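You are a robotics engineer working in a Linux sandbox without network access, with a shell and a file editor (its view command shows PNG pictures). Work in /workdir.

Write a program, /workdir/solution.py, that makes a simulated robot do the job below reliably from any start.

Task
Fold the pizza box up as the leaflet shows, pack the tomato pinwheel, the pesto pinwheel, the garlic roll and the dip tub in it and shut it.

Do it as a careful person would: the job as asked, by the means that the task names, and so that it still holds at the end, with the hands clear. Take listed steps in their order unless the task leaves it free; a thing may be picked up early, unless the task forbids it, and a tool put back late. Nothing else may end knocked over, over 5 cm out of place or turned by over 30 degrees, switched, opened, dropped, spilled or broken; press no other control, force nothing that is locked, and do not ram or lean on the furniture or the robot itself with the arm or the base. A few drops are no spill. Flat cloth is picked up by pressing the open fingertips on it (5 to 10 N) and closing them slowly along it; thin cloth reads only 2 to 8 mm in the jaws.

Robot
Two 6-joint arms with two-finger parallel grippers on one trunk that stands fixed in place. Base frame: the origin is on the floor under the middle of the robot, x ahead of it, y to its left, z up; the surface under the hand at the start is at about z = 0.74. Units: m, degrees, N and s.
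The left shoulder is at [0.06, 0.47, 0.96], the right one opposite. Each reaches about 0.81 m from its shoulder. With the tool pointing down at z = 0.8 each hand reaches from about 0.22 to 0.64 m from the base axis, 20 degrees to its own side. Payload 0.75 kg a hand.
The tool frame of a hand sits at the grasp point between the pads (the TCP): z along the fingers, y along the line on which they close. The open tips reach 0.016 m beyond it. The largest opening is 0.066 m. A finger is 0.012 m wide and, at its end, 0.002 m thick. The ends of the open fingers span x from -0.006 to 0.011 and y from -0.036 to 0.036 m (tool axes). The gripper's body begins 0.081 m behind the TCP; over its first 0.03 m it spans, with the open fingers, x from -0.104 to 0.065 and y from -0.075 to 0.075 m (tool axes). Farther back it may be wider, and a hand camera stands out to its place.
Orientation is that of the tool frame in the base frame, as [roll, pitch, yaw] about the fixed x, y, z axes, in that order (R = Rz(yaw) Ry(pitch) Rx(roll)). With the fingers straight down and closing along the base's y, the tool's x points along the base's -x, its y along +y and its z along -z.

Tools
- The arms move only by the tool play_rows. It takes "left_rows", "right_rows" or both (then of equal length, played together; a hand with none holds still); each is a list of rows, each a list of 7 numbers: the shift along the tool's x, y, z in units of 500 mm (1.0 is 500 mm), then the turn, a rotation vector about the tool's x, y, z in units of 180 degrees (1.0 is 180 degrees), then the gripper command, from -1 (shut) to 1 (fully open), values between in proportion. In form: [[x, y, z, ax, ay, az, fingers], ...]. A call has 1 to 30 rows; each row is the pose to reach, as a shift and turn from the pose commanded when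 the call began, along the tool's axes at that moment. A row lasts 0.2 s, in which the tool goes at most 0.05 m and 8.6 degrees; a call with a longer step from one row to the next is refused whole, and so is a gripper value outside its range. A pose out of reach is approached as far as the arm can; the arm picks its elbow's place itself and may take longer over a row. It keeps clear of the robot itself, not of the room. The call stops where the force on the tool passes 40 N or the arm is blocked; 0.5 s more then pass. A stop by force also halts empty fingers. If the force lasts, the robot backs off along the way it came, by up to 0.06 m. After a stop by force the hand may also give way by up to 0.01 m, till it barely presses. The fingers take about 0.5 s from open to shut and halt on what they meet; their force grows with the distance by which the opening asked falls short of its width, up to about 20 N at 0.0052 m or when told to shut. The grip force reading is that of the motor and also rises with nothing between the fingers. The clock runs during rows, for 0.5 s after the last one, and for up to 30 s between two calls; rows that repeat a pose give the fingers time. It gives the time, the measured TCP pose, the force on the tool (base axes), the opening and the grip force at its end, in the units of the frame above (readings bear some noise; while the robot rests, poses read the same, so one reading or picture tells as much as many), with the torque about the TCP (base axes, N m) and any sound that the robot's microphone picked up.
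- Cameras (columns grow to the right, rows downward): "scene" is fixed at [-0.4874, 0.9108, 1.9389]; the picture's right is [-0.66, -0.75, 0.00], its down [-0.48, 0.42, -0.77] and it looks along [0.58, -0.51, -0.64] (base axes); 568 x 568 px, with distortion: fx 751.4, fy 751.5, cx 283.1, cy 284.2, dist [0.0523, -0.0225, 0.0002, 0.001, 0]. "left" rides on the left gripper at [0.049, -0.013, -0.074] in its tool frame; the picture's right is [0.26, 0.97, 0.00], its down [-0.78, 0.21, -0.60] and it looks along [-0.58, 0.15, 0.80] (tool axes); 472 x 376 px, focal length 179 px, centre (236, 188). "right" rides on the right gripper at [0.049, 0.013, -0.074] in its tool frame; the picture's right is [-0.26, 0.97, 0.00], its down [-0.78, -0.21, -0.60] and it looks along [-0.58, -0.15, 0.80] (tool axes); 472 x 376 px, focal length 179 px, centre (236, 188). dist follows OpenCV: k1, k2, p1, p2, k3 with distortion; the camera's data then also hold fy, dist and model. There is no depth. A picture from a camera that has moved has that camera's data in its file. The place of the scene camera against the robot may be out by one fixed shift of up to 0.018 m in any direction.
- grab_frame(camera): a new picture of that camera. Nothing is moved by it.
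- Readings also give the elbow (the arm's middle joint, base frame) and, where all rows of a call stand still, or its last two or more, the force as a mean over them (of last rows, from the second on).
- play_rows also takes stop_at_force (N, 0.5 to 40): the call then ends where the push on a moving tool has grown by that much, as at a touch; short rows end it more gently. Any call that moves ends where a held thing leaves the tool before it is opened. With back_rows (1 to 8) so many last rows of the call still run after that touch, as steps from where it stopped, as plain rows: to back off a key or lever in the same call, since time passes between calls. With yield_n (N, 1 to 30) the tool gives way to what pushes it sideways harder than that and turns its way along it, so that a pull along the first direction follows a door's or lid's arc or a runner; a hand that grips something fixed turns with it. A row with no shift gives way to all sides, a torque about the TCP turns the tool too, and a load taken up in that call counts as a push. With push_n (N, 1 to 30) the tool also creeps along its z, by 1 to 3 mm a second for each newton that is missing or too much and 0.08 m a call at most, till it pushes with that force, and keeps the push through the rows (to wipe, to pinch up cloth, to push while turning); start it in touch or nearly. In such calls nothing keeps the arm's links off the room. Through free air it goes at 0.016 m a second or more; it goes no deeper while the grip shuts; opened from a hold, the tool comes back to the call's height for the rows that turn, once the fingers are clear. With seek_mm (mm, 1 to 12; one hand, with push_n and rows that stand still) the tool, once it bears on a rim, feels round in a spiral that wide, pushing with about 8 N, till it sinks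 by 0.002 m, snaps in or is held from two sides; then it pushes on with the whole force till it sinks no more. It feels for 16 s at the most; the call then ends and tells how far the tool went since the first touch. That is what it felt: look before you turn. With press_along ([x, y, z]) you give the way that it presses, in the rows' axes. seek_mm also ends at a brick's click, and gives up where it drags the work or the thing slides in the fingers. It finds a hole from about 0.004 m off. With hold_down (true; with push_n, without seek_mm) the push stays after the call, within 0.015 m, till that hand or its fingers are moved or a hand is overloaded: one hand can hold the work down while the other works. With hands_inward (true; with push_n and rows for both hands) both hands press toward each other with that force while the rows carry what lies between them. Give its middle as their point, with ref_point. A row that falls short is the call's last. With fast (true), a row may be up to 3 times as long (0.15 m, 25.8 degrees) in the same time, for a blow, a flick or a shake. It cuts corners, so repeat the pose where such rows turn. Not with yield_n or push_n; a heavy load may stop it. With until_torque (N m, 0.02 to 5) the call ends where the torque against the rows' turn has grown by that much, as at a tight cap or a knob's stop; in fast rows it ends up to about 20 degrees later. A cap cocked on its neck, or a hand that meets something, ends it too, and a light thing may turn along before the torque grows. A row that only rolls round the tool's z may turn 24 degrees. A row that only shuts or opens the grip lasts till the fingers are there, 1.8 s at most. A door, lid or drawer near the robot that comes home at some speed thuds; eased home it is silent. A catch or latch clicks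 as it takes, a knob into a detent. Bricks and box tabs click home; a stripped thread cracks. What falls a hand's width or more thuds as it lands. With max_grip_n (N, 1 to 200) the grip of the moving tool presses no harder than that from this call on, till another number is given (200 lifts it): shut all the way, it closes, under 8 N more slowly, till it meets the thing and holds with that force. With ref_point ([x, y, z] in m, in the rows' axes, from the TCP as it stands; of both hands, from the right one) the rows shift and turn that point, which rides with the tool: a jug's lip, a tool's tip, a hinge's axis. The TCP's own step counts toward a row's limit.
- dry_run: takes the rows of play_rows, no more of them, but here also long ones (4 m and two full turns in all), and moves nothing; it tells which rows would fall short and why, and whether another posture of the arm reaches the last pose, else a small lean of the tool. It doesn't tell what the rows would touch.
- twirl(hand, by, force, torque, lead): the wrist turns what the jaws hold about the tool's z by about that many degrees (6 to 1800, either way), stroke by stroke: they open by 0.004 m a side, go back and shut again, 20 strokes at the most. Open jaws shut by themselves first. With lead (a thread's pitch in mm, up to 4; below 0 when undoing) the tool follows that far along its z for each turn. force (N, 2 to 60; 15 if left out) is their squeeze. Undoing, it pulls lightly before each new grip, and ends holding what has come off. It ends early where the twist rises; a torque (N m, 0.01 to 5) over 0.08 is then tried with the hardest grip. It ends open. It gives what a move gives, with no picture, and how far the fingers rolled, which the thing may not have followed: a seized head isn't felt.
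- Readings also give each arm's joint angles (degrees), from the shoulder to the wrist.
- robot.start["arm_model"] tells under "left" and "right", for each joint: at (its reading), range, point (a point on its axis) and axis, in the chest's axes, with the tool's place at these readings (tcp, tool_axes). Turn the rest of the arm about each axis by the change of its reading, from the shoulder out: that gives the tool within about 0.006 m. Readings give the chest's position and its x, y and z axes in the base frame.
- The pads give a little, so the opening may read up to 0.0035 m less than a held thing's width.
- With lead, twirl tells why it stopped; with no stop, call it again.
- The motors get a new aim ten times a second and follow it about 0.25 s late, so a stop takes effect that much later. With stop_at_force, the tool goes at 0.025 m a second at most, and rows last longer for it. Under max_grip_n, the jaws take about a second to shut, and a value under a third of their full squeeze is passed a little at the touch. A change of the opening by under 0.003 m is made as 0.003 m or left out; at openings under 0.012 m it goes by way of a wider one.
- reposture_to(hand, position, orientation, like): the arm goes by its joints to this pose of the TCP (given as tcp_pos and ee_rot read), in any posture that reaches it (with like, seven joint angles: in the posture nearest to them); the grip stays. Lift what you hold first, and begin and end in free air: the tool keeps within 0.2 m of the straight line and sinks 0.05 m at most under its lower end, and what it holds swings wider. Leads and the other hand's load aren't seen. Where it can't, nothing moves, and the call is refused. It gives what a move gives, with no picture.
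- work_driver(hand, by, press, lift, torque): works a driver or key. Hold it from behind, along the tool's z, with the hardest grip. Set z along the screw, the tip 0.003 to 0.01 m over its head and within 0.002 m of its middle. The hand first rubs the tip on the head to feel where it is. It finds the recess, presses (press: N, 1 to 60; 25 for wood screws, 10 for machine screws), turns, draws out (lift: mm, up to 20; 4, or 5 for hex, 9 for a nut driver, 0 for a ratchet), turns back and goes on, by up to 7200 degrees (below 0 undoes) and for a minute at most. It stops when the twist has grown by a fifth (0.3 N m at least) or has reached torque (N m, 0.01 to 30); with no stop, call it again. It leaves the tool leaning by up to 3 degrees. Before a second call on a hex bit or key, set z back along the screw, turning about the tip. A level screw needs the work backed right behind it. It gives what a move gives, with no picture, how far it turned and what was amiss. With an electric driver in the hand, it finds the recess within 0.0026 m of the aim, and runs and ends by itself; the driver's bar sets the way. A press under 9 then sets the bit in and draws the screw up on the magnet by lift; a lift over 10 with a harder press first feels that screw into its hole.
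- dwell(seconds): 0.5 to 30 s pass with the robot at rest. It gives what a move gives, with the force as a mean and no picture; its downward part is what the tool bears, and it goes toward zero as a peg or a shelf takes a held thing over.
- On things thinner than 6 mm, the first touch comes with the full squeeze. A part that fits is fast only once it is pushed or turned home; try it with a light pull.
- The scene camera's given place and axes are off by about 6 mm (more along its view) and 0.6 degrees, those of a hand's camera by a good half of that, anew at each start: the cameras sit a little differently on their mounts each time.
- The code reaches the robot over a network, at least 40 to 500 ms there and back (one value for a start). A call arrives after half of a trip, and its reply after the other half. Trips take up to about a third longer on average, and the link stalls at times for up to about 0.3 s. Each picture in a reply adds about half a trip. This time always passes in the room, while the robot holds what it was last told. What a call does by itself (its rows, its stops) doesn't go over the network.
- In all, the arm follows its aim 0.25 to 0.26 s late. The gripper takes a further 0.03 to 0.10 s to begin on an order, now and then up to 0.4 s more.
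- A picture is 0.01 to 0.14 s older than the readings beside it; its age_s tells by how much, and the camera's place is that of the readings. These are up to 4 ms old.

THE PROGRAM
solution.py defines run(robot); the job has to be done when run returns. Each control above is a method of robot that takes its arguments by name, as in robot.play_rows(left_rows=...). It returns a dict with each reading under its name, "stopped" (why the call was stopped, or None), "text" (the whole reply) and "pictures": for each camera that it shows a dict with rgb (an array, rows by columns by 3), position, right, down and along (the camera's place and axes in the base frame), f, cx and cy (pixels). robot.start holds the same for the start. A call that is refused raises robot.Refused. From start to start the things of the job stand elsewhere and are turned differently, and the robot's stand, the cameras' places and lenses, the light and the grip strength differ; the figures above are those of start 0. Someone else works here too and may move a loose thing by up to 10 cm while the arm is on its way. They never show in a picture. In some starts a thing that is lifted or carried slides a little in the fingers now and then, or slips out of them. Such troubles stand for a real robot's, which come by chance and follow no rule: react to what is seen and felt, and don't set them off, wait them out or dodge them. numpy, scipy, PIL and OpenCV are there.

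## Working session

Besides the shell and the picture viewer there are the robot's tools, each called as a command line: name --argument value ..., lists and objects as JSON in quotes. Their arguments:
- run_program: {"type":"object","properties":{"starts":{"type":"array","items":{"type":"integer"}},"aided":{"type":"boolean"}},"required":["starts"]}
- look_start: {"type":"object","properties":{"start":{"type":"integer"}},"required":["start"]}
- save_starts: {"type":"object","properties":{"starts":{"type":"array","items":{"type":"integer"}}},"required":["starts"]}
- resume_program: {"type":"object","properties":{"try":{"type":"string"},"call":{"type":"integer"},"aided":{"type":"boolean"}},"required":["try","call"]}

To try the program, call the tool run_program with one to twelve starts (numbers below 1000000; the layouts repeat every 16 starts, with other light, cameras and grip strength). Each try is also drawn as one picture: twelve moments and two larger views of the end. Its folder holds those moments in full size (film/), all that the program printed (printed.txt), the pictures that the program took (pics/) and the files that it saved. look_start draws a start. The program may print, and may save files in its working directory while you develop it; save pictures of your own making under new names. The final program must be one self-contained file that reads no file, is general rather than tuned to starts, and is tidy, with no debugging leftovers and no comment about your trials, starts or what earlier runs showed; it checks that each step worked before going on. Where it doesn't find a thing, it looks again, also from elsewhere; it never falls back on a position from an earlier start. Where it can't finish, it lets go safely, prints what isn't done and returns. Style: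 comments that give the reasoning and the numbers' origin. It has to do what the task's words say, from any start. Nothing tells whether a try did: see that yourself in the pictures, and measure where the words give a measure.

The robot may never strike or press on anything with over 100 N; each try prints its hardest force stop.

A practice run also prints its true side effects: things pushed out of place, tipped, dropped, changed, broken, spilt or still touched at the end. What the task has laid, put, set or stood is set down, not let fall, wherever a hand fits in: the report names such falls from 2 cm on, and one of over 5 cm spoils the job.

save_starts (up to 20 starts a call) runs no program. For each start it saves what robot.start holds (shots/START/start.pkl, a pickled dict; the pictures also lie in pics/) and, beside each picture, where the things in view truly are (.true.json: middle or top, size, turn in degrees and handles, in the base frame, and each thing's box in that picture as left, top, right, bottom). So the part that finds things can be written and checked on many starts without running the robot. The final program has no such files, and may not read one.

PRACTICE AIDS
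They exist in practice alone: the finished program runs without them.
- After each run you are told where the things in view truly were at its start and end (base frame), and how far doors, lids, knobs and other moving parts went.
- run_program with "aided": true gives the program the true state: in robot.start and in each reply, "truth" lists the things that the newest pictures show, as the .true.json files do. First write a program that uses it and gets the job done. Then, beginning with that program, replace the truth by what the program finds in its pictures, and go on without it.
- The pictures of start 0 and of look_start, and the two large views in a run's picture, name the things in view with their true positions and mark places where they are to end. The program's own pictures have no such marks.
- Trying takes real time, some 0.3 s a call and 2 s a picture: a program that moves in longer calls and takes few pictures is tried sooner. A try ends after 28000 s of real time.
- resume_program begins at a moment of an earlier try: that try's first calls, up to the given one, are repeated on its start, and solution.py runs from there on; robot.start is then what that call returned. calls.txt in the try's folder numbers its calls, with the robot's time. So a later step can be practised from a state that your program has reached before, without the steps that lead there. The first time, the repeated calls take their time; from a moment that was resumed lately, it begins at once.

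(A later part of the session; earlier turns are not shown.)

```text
truly, at the end (base frame, m): pizza box middle [0.391, -0.021, 0.741], turned -175.0 degrees; serving board middle [0.423, 0.321, 0.746], turned -88.0 degrees; pizza box back wall middle [0.399, -0.108, 0.767], turned to 87.8 degrees (shut 90.0, open 0.0); pizza box wall top middle [0.384, 0.063, 0.792], turned to 90.1 degrees (shut 90.0, open 0.0); pizza box front wall middle [0.384, 0.066, 0.767], turned to 89.4 degrees (shut 90.0, open 0.0); pizza box lid flap middle [0.385, 0.054, 0.773], turned to 88.2 degrees (shut 90.0, open 0.0); pizza box right lid wing middle [0.318, -0.03, 0.773], turned to 98.7 degrees (shut 90.0, open 0.0); pizza box right side middle [0.31, -0.027, 0.767], turned to 89.4 degrees (shut 90.0, open 0.0); pizza box lid middle [0.392, -0.028, 0.793], turned to 91.4 degrees (shut 90.0, open 0.0)
truly, parts that move: pizza box right back ear turns from 90 (shut) to 0 (open) degrees: 0 at the start, -21.1 to 172 on the way, 94.6 at the end; pizza box right side turns from 90 (shut) to 0 (open) degrees: 0 at the start, -5.4 to 144.4 on the way, 89.4 at the end; pizza box back wall turns from 90 (shut) to 0 (open) degrees: -0 at the start, -0.8 to 90.7 on the way, 87.8 at the end; pizza box right lid wing turns from 90 (shut) to 0 (open) degrees: 0 at the start, 0 to 172 on the way, 98.7 at the end; pizza box lid turns from 90 (shut) to 0 (open) degrees: -0 at the start, -2.8 to 91.4 on the way, 91.4 at the end; pizza box right front ear turns from 90 (shut) to 0 (open) degrees: -0 at the start, -21.2 to 155.7 on the way, 89.6 at the end; pizza box front wall turns from 90 (shut) to 0 (open) degrees: -0 at the start, -0 to 91.1 on the way, 89.4 at the end; pizza box left back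 ear turns from 90 (shut) to 0 (open) degrees: 0 at the start, -9.8 to 172 on the way, 94 at the end
The box is folded, packed and shut.

start 1304: the program ran to its end; ended at 942 s after 463 calls; force stops 0; side effects: none; picture: runs/105_start1304/film.png
truly, at the start (base frame, m): pizza box middle [0.45, -0.045, 0.741], turned 150.0 degrees; tomato pinwheel middle [0.393, 0.277, 0.764], turned -64.0 degrees; pizza box inside top [0.449, -0.047, 0.743], turned 150.0 degrees; pesto pinwheel middle [0.457, 0.337, 0.764], turned 66.0 degrees; garlic roll middle [0.513, 0.269, 0.767], turned -94.0 degrees; dip tub middle [0.575, 0.329, 0.767], turned -94.0 degrees; pizza box right side middle [0.358, 0.009, 0.741], turned to 0.0 degrees (shut 90.0, open 0.0); pizza box right back ear middle [0.302, -0.087, 0.741], turned to 0.0 degrees (shut 90.0, open 0.0); pizza box right front ear middle [0.415, 0.106, 0.741], turned to -0.0 degrees (shut 90.0, open 0.0); pizza box back wall middle [0.393, -0.142, 0.741], turned to -0.0 degrees (shut 90.0, open 0.0); pizza box front wall middle [0.507, 0.051, 0.741], turned to -0.0 degrees (shut 90.0, open 0.0); pizza box wall top middle [0.521, 0.076, 0.741], turned to -0.0 degrees (shut 90.0, open 0.0); pizza box inner wall middle [0.535, 0.1, 0.741], turned to -0.0 degrees (shut 90.0, open 0.0); pizza box left side middle [0.542, -0.099, 0.741], turned to -0.0 degrees (shut 90.0, open 0.0); pizza box right lid wing middle [0.255, -0.187, 0.741], turned to 0.0 degrees (shut 90.0, open 0.0); serving board middle [0.483, 0.303, 0.746], turned -94.0 degrees
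truly, at the end (base frame, m): pizza box middle [0.393, -0.022, 0.741], turned -175.0 degrees; serving board middle [0.483, 0.303, 0.746], turned -94.0 degrees; pizza box right back ear middle [0.347, -0.11, 0.767], turned to 90.2 degrees (shut 90.0, open 0.0); pizza box back wall middle [0.401, -0.109, 0.767], turned to 88.1 degrees (shut 90.0, open 0.0); pizza box wall top middle [0.385, 0.061, 0.791], turned to 90.9 degrees (shut 90.0, open 0.0); pizza box front wall middle [0.385, 0.065, 0.767], turned to 89.4 degrees (shut 90.0, open 0.0); pizza box inner wall middle [0.385, 0.058, 0.767], turned to 88.3 degrees (shut 90.0, open 0.0); pizza box right lid wing middle [0.319, -0.032, 0.771], turned to 96.7 degrees (shut 90.0, open 0.0); pizza box right side middle [0.312, -0.029, 0.767], turned to 89.4 degrees (shut 90.0, open 0.0); pizza box lid middle [0.394, -0.028, 0.79], turned to 93.0 degrees (shut 90.0, open 0.0)
truly, parts that move: pizza box right side turns from 90 (shut) to 0 (open) degrees: 0 at the start, -8.6 to 142.2 on the way, 89.4 at the end; pizza box right back ear turns from 90 (shut) to 0 (open) degrees: 0 at the start, -15.7 to 172 on the way, 90.2 at the end; pizza box right front ear turns from 90 (shut) to 0 (open) degrees: -0 at the start, -15.7 to 155.6 on the way, 89.6 at the end; pizza box back wall turns from 90 (shut) to 0 (open) degrees: -0 at the start, -1.2 to 90.6 on the way, 88.1 at the end; pizza box front wall turns from 90 (shut) to 0 (open) degrees: -0 at the start, -0 to 91.1 on the way, 89.4 at the end; pizza box wall top turns from 90 (shut) to 0 (open) degrees: -0 at the start, -0 to 97.4 on the way, 90.9 at the end; pizza box inner wall turns from 90 (shut) to 0 (open) degrees: -0 at the start, -0 to 109.4 on the way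, 88.3 at the end; pizza box left side turns from 90 (shut) to 0 (open) degrees: -0 at the start, -0 to 138.2 on the way, 89.4 at the end
the far side: the far stands at 31 degrees only
The box is folded, packed and shut.

start 1305: the program ran to its end; ended at 849 s after 425 calls; force stops 0; side effects: none; picture: runs/105_start1305/film.png
truly, at the start (base frame, m): pizza box middle [0.394, -0.04, 0.741], turned 166.0 degrees; tomato pinwheel middle [0.487, 0.24, 0.764], turned -57.0 degrees; pizza box inside top [0.393, -0.042, 0.743], turned 166.0 degrees; pesto pinwheel middle [0.543, 0.307, 0.764], turned 73.0 degrees; garlic roll middle [0.607, 0.247, 0.767], turned -87.0 degrees; dip tub middle [0.661, 0.314, 0.767], turned -87.0 degrees; pizza box right side middle [0.29, -0.014, 0.741], turned to -0.0 degrees (shut 90.0, open 0.0); pizza box right front ear middle [0.318, 0.095, 0.741], turned to -0.0 degrees (shut 90.0, open 0.0); pizza box right back ear middle [0.263, -0.122, 0.741], turned to 0.0 degrees (shut 90.0, open 0.0); pizza box front wall middle [0.421, 0.068, 0.741], turned to -0.0 degrees (shut 90.0, open 0.0); pizza box back wall middle [0.366, -0.148, 0.741], turned to -0.0 degrees (shut 90.0, open 0.0); pizza box wall top middle [0.428, 0.096, 0.741], turned to -0.0 degrees (shut 90.0, open 0.0); pizza box inner wall middle [0.435, 0.123, 0.741], turned to -0.0 degrees (shut 90.0, open 0.0); pizza box left side middle [0.497, -0.066, 0.741], turned to -0.0 degrees (shut 90.0, open 0.0); pizza box right lid wing middle [0.246, -0.231, 0.741], turned to 0.0 degrees (shut 90.0, open 0.0); pizza box left front ear middle [0.524, 0.043, 0.741], turned to -0.0 degrees (shut 90.0, open 0.0)
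truly, at the end (base frame, m): pizza box middle [0.392, -0.021, 0.741], turned -176.0 degrees; pizza box back wall middle [0.399, -0.109, 0.767], turned to 87.7 degrees (shut 90.0, open 0.0); serving board middle [0.573, 0.277, 0.746], turned -87.0 degrees; pizza box wall top middle [0.386, 0.062, 0.792], turned to 89.5 degrees (shut 90.0, open 0.0); pizza box front wall middle [0.386, 0.065, 0.767], turned to 89.4 degrees (shut 90.0, open 0.0); pizza box lid flap middle [0.387, 0.054, 0.771], turned to 87.5 degrees (shut 90.0, open 0.0); pizza box right lid wing middle [0.318, -0.03, 0.772], turned to 96.3 degrees (shut 90.0, open 0.0); pizza box right side middle [0.311, -0.027, 0.767], turned to 89.4 degrees (shut 90.0, open 0.0); pizza box lid middle [0.393, -0.028, 0.792], turned to 92.2 degrees (shut 90.0, open 0.0)
truly, parts that move: pizza box right side turns from 90 (shut) to 0 (open) degrees: -0 at the start, -1.7 to 142.3 on the way, 89.4 at the end; pizza box right front ear turns from 90 (shut) to 0 (open) degrees: -0 at the start, -16.2 to 155.1 on the way, 89.6 at the end; pizza box right back ear turns from 90 (shut) to 0 (open) degrees: 0 at the start, -16.2 to 172 on the way, 91.9 at the end; pizza box front wall turns from 90 (shut) to 0 (open) degrees: -0 at the start, -0 to 90.8 on the way, 89.4 at the end; pizza box back wall turns from 90 (shut) to 0 (open) degrees: -0 at the start, -0.6 to 90.6 on the way, 87.7 at the end; pizza box wall top turns from 90 (shut) to 0 (open) degrees: -0 at the start, -0 to 97.8 on the way, 89.5 at the end; pizza box inner wall turns from 90 (shut) to 0 (open) degrees: -0 at the start, -0 to 110.4 on the way, 89.6 at the end; pizza box left side turns from 90 (shut) to 0 (open) degrees: -0 at the start, -0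 to 139.3 on the way, 89.4 at the end
The box is folded, packed and shut.

start 1306: the program ran to its end; ended at 832 s after 410 calls; force stops 0; side effects: none; picture: runs/105_start1306/film.png
truly, at the start (base frame, m): pizza box middle [0.412, -0.052, 0.741], turned -162.0 degrees; tomato pinwheel middle [0.396, 0.335, 0.764], turned -83.0 degrees; pizza box inside top [0.412, -0.053, 0.743], turned -162.0 degrees; pesto pinwheel middle [0.476, 0.371, 0.764], turned 47.0 degrees; garlic roll middle [0.507, 0.289, 0.767], turned -113.0 degrees; dip tub middle [0.585, 0.325, 0.767], turned -113.0 degrees; pizza box front wall middle [0.378, 0.055, 0.741], turned to -0.0 degrees (shut 90.0, open 0.0); pizza box right front ear middle [0.276, 0.023, 0.741], turned to -0.0 degrees (shut 90.0, open 0.0); pizza box wall top middle [0.369, 0.082, 0.741], turned to -0.0 degrees (shut 90.0, open 0.0); pizza box right side middle [0.31, -0.084, 0.741], turned to 0.0 degrees (shut 90.0, open 0.0); pizza box inner wall middle [0.361, 0.108, 0.741], turned to 0.0 degrees (shut 90.0, open 0.0); pizza box left front ear middle [0.479, 0.088, 0.741], turned to -0.0 degrees (shut 90.0, open 0.0); pizza box left side middle [0.513, -0.019, 0.741], turned to 0.0 degrees (shut 90.0, open 0.0); pizza box back wall middle [0.446, -0.158, 0.741], turned to -0.0 degrees (shut 90.0, open 0.0); pizza box right back ear middle [0.344, -0.19, 0.741], turned to 0.0 degrees (shut 90.0, open 0.0); pizza box left back ear middle [0.547, -0.125, 0.741], turned to 0.0 degrees (shut 90.0, open 0.0)
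truly, at the end (base frame, m): pizza box middle [0.396, -0.023, 0.741], turned -174.0 degrees; serving board middle [0.49, 0.33, 0.746], turned -113.0 degrees; pizza box back wall middle [0.405, -0.11, 0.767], turned to 87.6 degrees (shut 90.0, open 0.0); pizza box wall top middle [0.388, 0.06, 0.792], turned to 88.6 degrees (shut 90.0, open 0.0); pizza box front wall middle [0.388, 0.064, 0.767], turned to 89.4 degrees (shut 90.0, open 0.0); pizza box inner wall middle [0.389, 0.057, 0.767], turned to 90.6 degrees (shut 90.0, open 0.0); pizza box right lid wing middle [0.322, -0.034, 0.771], turned to 96.6 degrees (shut 90.0, open 0.0); pizza box right side middle [0.315, -0.031, 0.767], turned to 89.4 degrees (shut 90.0, open 0.0); pizza box lid middle [0.397, -0.03, 0.79], turned to 93.2 degrees (shut 90.0, open 0.0)
truly, parts that move: pizza box front wall turns from 90 (shut) to 0 (open) degrees: -0 at the start, -0 to 91 on the way, 89.4 at the end; pizza box right front ear turns from 90 (shut) to 0 (open) degrees: -0 at the start, -15 to 156.7 on the way, 89.6 at the end; pizza box wall top turns from 90 (shut) to 0 (open) degrees: -0 at the start, -0 to 96.6 on the way, 88.6 at the end; pizza box right side turns from 90 (shut) to 0 (open) degrees: 0 at the start, -5.2 to 142.1 on the way, 89.4 at the end; pizza box inner wall turns from 90 (shut) to 0 (open) degrees: 0 at the start, 0 to 110.8 on the way, 90.6 at the end; pizza box left front ear turns from 90 (shut) to 0 (open) degrees: -0 at the start, -12.8 to 141 on the way, 89.6 at the end; pizza box left side turns from 90 (shut) to 0 (open) degrees: 0 at the start, 0 to 140.9 on the way, 89.4 at the end; pizza box back wall turns from 90 (shut) to 0 (open) degrees: -0 at the start, -1.7 to 90.6 on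 the way, 87.6 at the end
The box is folded, packed and shut.

start 1307: the program ran to its end; ended at 979 s after 423 calls; force stops 0; side effects: none; picture: runs/105_start1307/film.png
truly, at the start (base frame, m): pizza box middle [0.499, -0.012, 0.741], turned 167.0 degrees; tomato pinwheel middle [0.391, 0.284, 0.764], turned -73.0 degrees; pizza box inside top [0.498, -0.014, 0.743], turned 167.0 degrees; pesto pinwheel middle [0.464, 0.333, 0.764], turned 57.0 degrees; garlic roll middle [0.508, 0.257, 0.767], turned -103.0 degrees; dip tub middle [0.579, 0.307, 0.767], turned -103.0 degrees; serving board middle [0.484, 0.296, 0.746], turned -103.0 degrees; pizza box right back ear middle [0.371, -0.098, 0.741], turned to 0.0 degrees (shut 90.0, open 0.0); pizza box right side middle [0.395, 0.011, 0.741], turned to 0.0 degrees (shut 90.0, open 0.0); pizza box right front ear middle [0.419, 0.121, 0.741], turned to -0.0 degrees (shut 90.0, open 0.0); pizza box back wall middle [0.474, -0.121, 0.741], turned to -0.0 degrees (shut 90.0, open 0.0); pizza box right lid wing middle [0.356, -0.207, 0.741], turned to 0.0 degrees (shut 90.0, open 0.0); pizza box inner wall middle [0.535, 0.152, 0.741], turned to 0.0 degrees (shut 90.0, open 0.0); pizza box wall top middle [0.529, 0.125, 0.741], turned to -0.0 degrees (shut 90.0, open 0.0); pizza box lid middle [0.451, -0.225, 0.741], turned to 0.0 degrees (shut 90.0, open 0.0); pizza box front wall middle [0.523, 0.097, 0.741], turned to -0.0 degrees (shut 90.0, open 0.0)
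truly, at the end (base frame, m): pizza box middle [0.392, -0.017, 0.741], turned -175.0 degrees; serving board middle [0.484, 0.296, 0.746], turned -103.0 degrees; pizza box back wall middle [0.4, -0.104, 0.767], turned to 87.5 degrees (shut 90.0, open 0.0); pizza box wall top middle [0.385, 0.067, 0.791], turned to 91.2 degrees (shut 90.0, open 0.0); pizza box front wall middle [0.385, 0.07, 0.767], turned to 89.4 degrees (shut 90.0, open 0.0); pizza box lid flap middle [0.386, 0.058, 0.772], turned to 87.7 degrees (shut 90.0, open 0.0); pizza box right lid wing middle [0.318, -0.027, 0.773], turned to 96.7 degrees (shut 90.0, open 0.0); pizza box right side middle [0.311, -0.024, 0.767], turned to 89.6 degrees (shut 90.0, open 0.0); pizza box lid middle [0.393, -0.024, 0.792], turned to 91.9 degrees (shut 90.0, open 0.0)
truly, parts that move: pizza box right back ear turns from 90 (shut) to 0 (open) degrees: 0 at the start, -21.4 to 172 on the way, 90.4 at the end; pizza box right side turns from 90 (shut) to 0 (open) degrees: 0 at the start, -3.5 to 144.2 on the way, 89.6 at the end; pizza box right front ear turns from 90 (shut) to 0 (open) degrees: -0 at the start, -21.5 to 156.4 on the way, 89.6 at the end; pizza box back wall turns from 90 (shut) to 0 (open) degrees: -0 at the start, -0.9 to 90.6 on the way, 87.5 at the end; pizza box right lid wing turns from 90 (shut) to 0 (open) degrees: 0 at the start, 0 to 172 on the way, 96.7 at the end; pizza box inner wall turns from 90 (shut) to 0 (open) degrees: 0 at the start, 0 to 107.6 on the way, 88 at the end; pizza box wall top turns from 90 (shut) to 0 (open) degrees: -0 at the start, -0 to 97.6 on the way, 91.2 at the end; pizza box lid turns from 90 (shut) to 0 (open) degrees: 0 at the start, -1.7 to 91.9 on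 the way, 91.9 at the end
The box is folded, packed and shut.

start 1308: the program ran to its end; ended at 932 s after 419 calls; force stops 0; side effects: none; picture: runs/105_start1308/film.png
truly, at the start (base frame, m): pizza box middle [0.436, -0.01, 0.741], turned 170.0 degrees; tomato pinwheel middle [0.328, 0.251, 0.764], turned -59.0 degrees; pizza box inside top [0.436, -0.012, 0.743], turned 170.0 degrees; pesto pinwheel middle [0.387, 0.316, 0.764], turned 71.0 degrees; garlic roll middle [0.448, 0.253, 0.767], turned -89.0 degrees; dip tub middle [0.505, 0.317, 0.767], turned -89.0 degrees; pizza box right side middle [0.331, 0.009, 0.741], turned to 0.0 degrees (shut 90.0, open 0.0); pizza box right back ear middle [0.312, -0.101, 0.741], turned to 0.0 degrees (shut 90.0, open 0.0); pizza box right front ear middle [0.351, 0.119, 0.741], turned to -0.0 degrees (shut 90.0, open 0.0); pizza box back wall middle [0.416, -0.12, 0.741], turned to -0.0 degrees (shut 90.0, open 0.0); pizza box front wall middle [0.456, 0.1, 0.741], turned to -0.0 degrees (shut 90.0, open 0.0); serving board middle [0.415, 0.284, 0.746], turned -89.0 degrees; pizza box right lid wing middle [0.302, -0.211, 0.741], turned to 0.0 degrees (shut 90.0, open 0.0); pizza box wall top middle [0.461, 0.128, 0.741], turned to -0.0 degrees (shut 90.0, open 0.0); pizza box inner wall middle [0.465, 0.155, 0.741], turned to 0.0 degrees (shut 90.0, open 0.0); pizza box lid middle [0.398, -0.225, 0.741], turned to 0.0 degrees (shut 90.0, open 0.0)
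truly, at the end (base frame, m): pizza box middle [0.395, -0.023, 0.741], turned -175.0 degrees; serving board middle [0.415, 0.284, 0.746], turned -89.0 degrees; pizza box back wall middle [0.402, -0.11, 0.767], turned to 87.6 degrees (shut 90.0, open 0.0); pizza box wall top middle [0.388, 0.06, 0.792], turned to 89.2 degrees (shut 90.0, open 0.0); pizza box front wall middle [0.387, 0.063, 0.767], turned to 89.4 degrees (shut 90.0, open 0.0); pizza box inner wall middle [0.388, 0.056, 0.767], turned to 90.0 degrees (shut 90.0, open 0.0); pizza box lid flap middle [0.388, 0.052, 0.774], turned to 88.3 degrees (shut 90.0, open 0.0); pizza box right lid wing middle [0.321, -0.033, 0.774], turned to 98.0 degrees (shut 90.0, open 0.0); pizza box right side middle [0.313, -0.03, 0.767], turned to 89.4 degrees (shut 90.0, open 0.0); pizza box lid middle [0.395, -0.03, 0.793], turned to 91.2 degrees (shut 90.0, open 0.0)
truly, parts that move: pizza box right side turns from 90 (shut) to 0 (open) degrees: 0 at the start, -5.1 to 142.5 on the way, 89.4 at the end; pizza box right back ear turns from 90 (shut) to 0 (open) degrees: 0 at the start, -16.5 to 172 on the way, 93.6 at the end; pizza box right front ear turns from 90 (shut) to 0 (open) degrees: -0 at the start, -16.5 to 155.5 on the way, 89.6 at the end; pizza box back wall turns from 90 (shut) to 0 (open) degrees: -0 at the start, -1.1 to 90.6 on the way, 87.6 at the end; pizza box front wall turns from 90 (shut) to 0 (open) degrees: -0 at the start, -0 to 90.8 on the way, 89.4 at the end; pizza box right lid wing turns from 90 (shut) to 0 (open) degrees: 0 at the start, 0 to 172 on the way, 98 at the end; pizza box wall top turns from 90 (shut) to 0 (open) degrees: -0 at the start, -0 to 97.5 on the way, 89.2 at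 the end; pizza box inner wall turns from 90 (shut) to 0 (open) degrees: 0 at the start, 0 to 109.2 on the way, 90 at the end
The box is folded, packed and shut.

start 1309: the program ran to its end; ended at 947 s after 398 calls; force stops 0; side effects: none; picture: runs/105_start1309/film.png
truly, at the start (base frame, m): pizza box middle [0.416, -0.017, 0.741], turned -172.0 degrees; tomato pinwheel middle [0.354, 0.251, 0.764], turned -53.0 degrees; pizza box inside top [0.416, -0.019, 0.743], turned -172.0 degrees; pesto pinwheel middle [0.406, 0.321, 0.764], turned 77.0 degrees; garlic roll middle [0.473, 0.264, 0.767], turned -83.0 degrees; dip tub middle [0.523, 0.335, 0.767], turned -83.0 degrees; pizza box right side middle [0.31, -0.032, 0.741], turned to 0.0 degrees (shut 90.0, open 0.0); pizza box right front ear middle [0.294, 0.079, 0.741], turned to -0.0 degrees (shut 90.0, open 0.0); pizza box front wall middle [0.399, 0.094, 0.741], turned to -0.0 degrees (shut 90.0, open 0.0); pizza box wall top middle [0.395, 0.122, 0.741], turned to -0.0 degrees (shut 90.0, open 0.0); pizza box right back ear middle [0.327, -0.142, 0.741], turned to 0.0 degrees (shut 90.0, open 0.0); pizza box inner wall middle [0.391, 0.149, 0.741], turned to 0.0 degrees (shut 90.0, open 0.0); serving board middle [0.437, 0.293, 0.746], turned -83.0 degrees; pizza box back wall middle [0.432, -0.127, 0.741], turned to -0.0 degrees (shut 90.0, open 0.0); pizza box left side middle [0.521, -0.001, 0.741], turned to 0.0 degrees (shut 90.0, open 0.0); pizza box left front ear middle [0.505, 0.11, 0.741], turned to -0.0 degrees (shut 90.0, open 0.0)
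truly, at the end (base frame, m): pizza box middle [0.391, -0.029, 0.741], turned -175.0 degrees; serving board middle [0.437, 0.293, 0.746], turned -83.0 degrees; pizza box back wall middle [0.398, -0.116, 0.767], turned to 87.8 degrees (shut 90.0, open 0.0); pizza box wall top middle [0.384, 0.055, 0.792], turned to 88.8 degrees (shut 90.0, open 0.0); pizza box front wall middle [0.384, 0.058, 0.767], turned to 89.4 degrees (shut 90.0, open 0.0); pizza box right lid wing middle [0.317, -0.039, 0.771], turned to 98.5 degrees (shut 90.0, open 0.0); pizza box inner wall middle [0.385, 0.051, 0.767], turned to 90.4 degrees (shut 90.0, open 0.0); pizza box right side middle [0.31, -0.035, 0.767], turned to 89.4 degrees (shut 90.0, open 0.0); pizza box lid middle [0.392, -0.035, 0.79], turned to 93.1 degrees (shut 90.0, open 0.0)
truly, parts that move: pizza box right side turns from 90 (shut) to 0 (open) degrees: 0 at the start, -5 to 143 on the way, 89.4 at the end; pizza box right front ear turns from 90 (shut) to 0 (open) degrees: -0 at the start, -18 to 156.7 on the way, 89.6 at the end; pizza box front wall turns from 90 (shut) to 0 (open) degrees: -0 at the start, -0 to 90.9 on the way, 89.4 at the end; pizza box wall top turns from 90 (shut) to 0 (open) degrees: -0 at the start, -0 to 97.7 on the way, 88.8 at the end; pizza box right back ear turns from 90 (shut) to 0 (open) degrees: 0 at the start, -17.9 to 172 on the way, 92.1 at the end; pizza box inner wall turns from 90 (shut) to 0 (open) degrees: 0 at the start, 0 to 111 on the way, 90.4 at the end; pizza box back wall turns from 90 (shut) to 0 (open) degrees: -0 at the start, -1 to 90.7 on the way, 87.8 at the end; pizza box left side turns from 90 (shut) to 0 (open) degrees: 0 at the start, 0 to 141.9 on the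 way, 89.5 at the end
The box is folded, packed and shut.

start 1310: the program ran to its end; ended at 968 s after 412 calls; force stops 0; side effects: none; picture: runs/105_start1310/film.png
truly, at the start (base frame, m): pizza box middle [0.425, -0.042, 0.741], turned -159.0 degrees; tomato pinwheel middle [0.379, 0.229, 0.764], turned -60.0 degrees; pizza box inside top [0.426, -0.044, 0.743], turned -159.0 degrees; pesto pinwheel middle [0.439, 0.294, 0.764], turned 70.0 degrees; garlic roll middle [0.499, 0.23, 0.767], turned -90.0 degrees; dip tub middle [0.557, 0.295, 0.767], turned -90.0 degrees; serving board middle [0.467, 0.262, 0.746], turned -90.0 degrees; pizza box right front ear middle [0.286, 0.025, 0.741], turned to -0.0 degrees (shut 90.0, open 0.0); pizza box right side middle [0.325, -0.08, 0.741], turned to -0.0 degrees (shut 90.0, open 0.0); pizza box front wall middle [0.385, 0.062, 0.741], turned to -0.0 degrees (shut 90.0, open 0.0); pizza box wall top middle [0.375, 0.089, 0.741], turned to -0.0 degrees (shut 90.0, open 0.0); pizza box inner wall middle [0.366, 0.115, 0.741], turned to 0.0 degrees (shut 90.0, open 0.0); pizza box right back ear middle [0.364, -0.184, 0.741], turned to 0.0 degrees (shut 90.0, open 0.0); pizza box left front ear middle [0.485, 0.101, 0.741], turned to -0.0 degrees (shut 90.0, open 0.0); pizza box back wall middle [0.464, -0.147, 0.741], turned to -0.0 degrees (shut 90.0, open 0.0); pizza box left side middle [0.525, -0.005, 0.741], turned to 0.0 degrees (shut 90.0, open 0.0)
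truly, at the end (base frame, m): pizza box middle [0.4, -0.03, 0.741], turned -176.0 degrees; serving board middle [0.467, 0.262, 0.746], turned -90.0 degrees; pizza box back wall middle [0.406, -0.118, 0.767], turned to 87.6 degrees (shut 90.0, open 0.0); pizza box wall top middle [0.393, 0.053, 0.792], turned to 88.7 degrees (shut 90.0, open 0.0); pizza box front wall middle [0.393, 0.056, 0.767], turned to 89.4 degrees (shut 90.0, open 0.0); pizza box right lid wing middle [0.326, -0.04, 0.772], turned to 98.0 degrees (shut 90.0, open 0.0); pizza box inner wall middle [0.394, 0.049, 0.767], turned to 90.5 degrees (shut 90.0, open 0.0); pizza box right side middle [0.318, -0.036, 0.767], turned to 89.4 degrees (shut 90.0, open 0.0); pizza box lid flap middle [0.394, 0.045, 0.77], turned to 87.1 degrees (shut 90.0, open 0.0); pizza box lid middle [0.4, -0.037, 0.791], turned to 92.6 degrees (shut 90.0, open 0.0)
truly, parts that move: pizza box right front ear turns from 90 (shut) to 0 (open) degrees: -0 at the start, -14 to 155.4 on the way, 89.6 at the end; pizza box right side turns from 90 (shut) to 0 (open) degrees: -0 at the start, -4.9 to 141.5 on the way, 89.4 at the end; pizza box front wall turns from 90 (shut) to 0 (open) degrees: -0 at the start, -0 to 91.3 on the way, 89.4 at the end; pizza box wall top turns from 90 (shut) to 0 (open) degrees: -0 at the start, -0.1 to 97.3 on the way, 88.7 at the end; pizza box inner wall turns from 90 (shut) to 0 (open) degrees: 0 at the start, 0 to 111.4 on the way, 90.5 at the end; pizza box right back ear turns from 90 (shut) to 0 (open) degrees: 0 at the start, -14 to 172 on the way, 90.7 at the end; pizza box left front ear turns from 90 (shut) to 0 (open) degrees: -0 at the start, -8 to 147.8 on the way, 89.6 at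 the end; pizza box back wall turns from 90 (shut) to 0 (open) degrees: -0 at the start, -1.1 to 90.7 on the way, 87.6 at the end
The box is folded, packed and shut.

start 1311: the program ran to its end; ended at 849 s after 415 calls; force stops 0; side effects: none; picture: runs/105_start1311/film.png
truly, at the start (base frame, m): pizza box middle [0.462, -0.059, 0.741], turned 172.0 degrees; tomato pinwheel middle [0.397, 0.281, 0.764], turned -74.0 degrees; pizza box inside top [0.461, -0.06, 0.743], turned 172.0 degrees; pesto pinwheel middle [0.471, 0.328, 0.764], turned 56.0 degrees; garlic roll middle [0.513, 0.251, 0.767], turned -104.0 degrees; dip tub middle [0.585, 0.299, 0.767], turned -104.0 degrees; pizza box right side middle [0.356, -0.044, 0.741], turned to 0.0 degrees (shut 90.0, open 0.0); pizza box right front ear middle [0.371, 0.067, 0.741], turned to -0.0 degrees (shut 90.0, open 0.0); pizza box right back ear middle [0.341, -0.155, 0.741], turned to 0.0 degrees (shut 90.0, open 0.0); pizza box front wall middle [0.476, 0.052, 0.741], turned to -0.0 degrees (shut 90.0, open 0.0); serving board middle [0.49, 0.29, 0.746], turned -104.0 degrees; pizza box wall top middle [0.48, 0.08, 0.741], turned to -0.0 degrees (shut 90.0, open 0.0); pizza box back wall middle [0.447, -0.169, 0.741], turned to -0.0 degrees (shut 90.0, open 0.0); pizza box inner wall middle [0.484, 0.108, 0.741], turned to 0.0 degrees (shut 90.0, open 0.0); pizza box right lid wing middle [0.337, -0.265, 0.741], turned to 0.0 degrees (shut 90.0, open 0.0); pizza box left side middle [0.567, -0.073, 0.741], turned to 0.0 degrees (shut 90.0, open 0.0)
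truly, at the end (base frame, m): pizza box middle [0.401, -0.027, 0.741], turned -176.0 degrees; serving board middle [0.49, 0.29, 0.746], turned -104.0 degrees; pizza box back wall middle [0.408, -0.115, 0.767], turned to 87.7 degrees (shut 90.0, open 0.0); pizza box wall top middle [0.396, 0.056, 0.792], turned to 88.8 degrees (shut 90.0, open 0.0); pizza box front wall middle [0.395, 0.059, 0.767], turned to 89.4 degrees (shut 90.0, open 0.0); pizza box lid flap middle [0.396, 0.048, 0.773], turned to 87.9 degrees (shut 90.0, open 0.0); pizza box right lid wing middle [0.327, -0.036, 0.773], turned to 96.1 degrees (shut 90.0, open 0.0); pizza box right side middle [0.32, -0.033, 0.767], turned to 89.4 degrees (shut 90.0, open 0.0); pizza box lid middle [0.402, -0.034, 0.792], turned to 91.8 degrees (shut 90.0, open 0.0)
truly, parts that move: pizza box right side turns from 90 (shut) to 0 (open) degrees: 0 at the start, -6.3 to 142.8 on the way, 89.4 at the end; pizza box right front ear turns from 90 (shut) to 0 (open) degrees: -0 at the start, -16.9 to 155.7 on the way, 89.6 at the end; pizza box right back ear turns from 90 (shut) to 0 (open) degrees: 0 at the start, -16.8 to 172 on the way, 92.6 at the end; pizza box front wall turns from 90 (shut) to 0 (open) degrees: -0 at the start, -0 to 91.1 on the way, 89.4 at the end; pizza box wall top turns from 90 (shut) to 0 (open) degrees: -0 at the start, -0 to 96.8 on the way, 88.8 at the end; pizza box back wall turns from 90 (shut) to 0 (open) degrees: -0 at the start, -1.1 to 90.6 on the way, 87.7 at the end; pizza box inner wall turns from 90 (shut) to 0 (open) degrees: 0 at the start, 0 to 110.6 on the way, 90.4 at the end; pizza box right lid wing turns from 90 (shut) to 0 (open) degrees: 0 at the start, 0 to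 172 on the way, 96.1 at the end
The box is folded, packed and shut.
```

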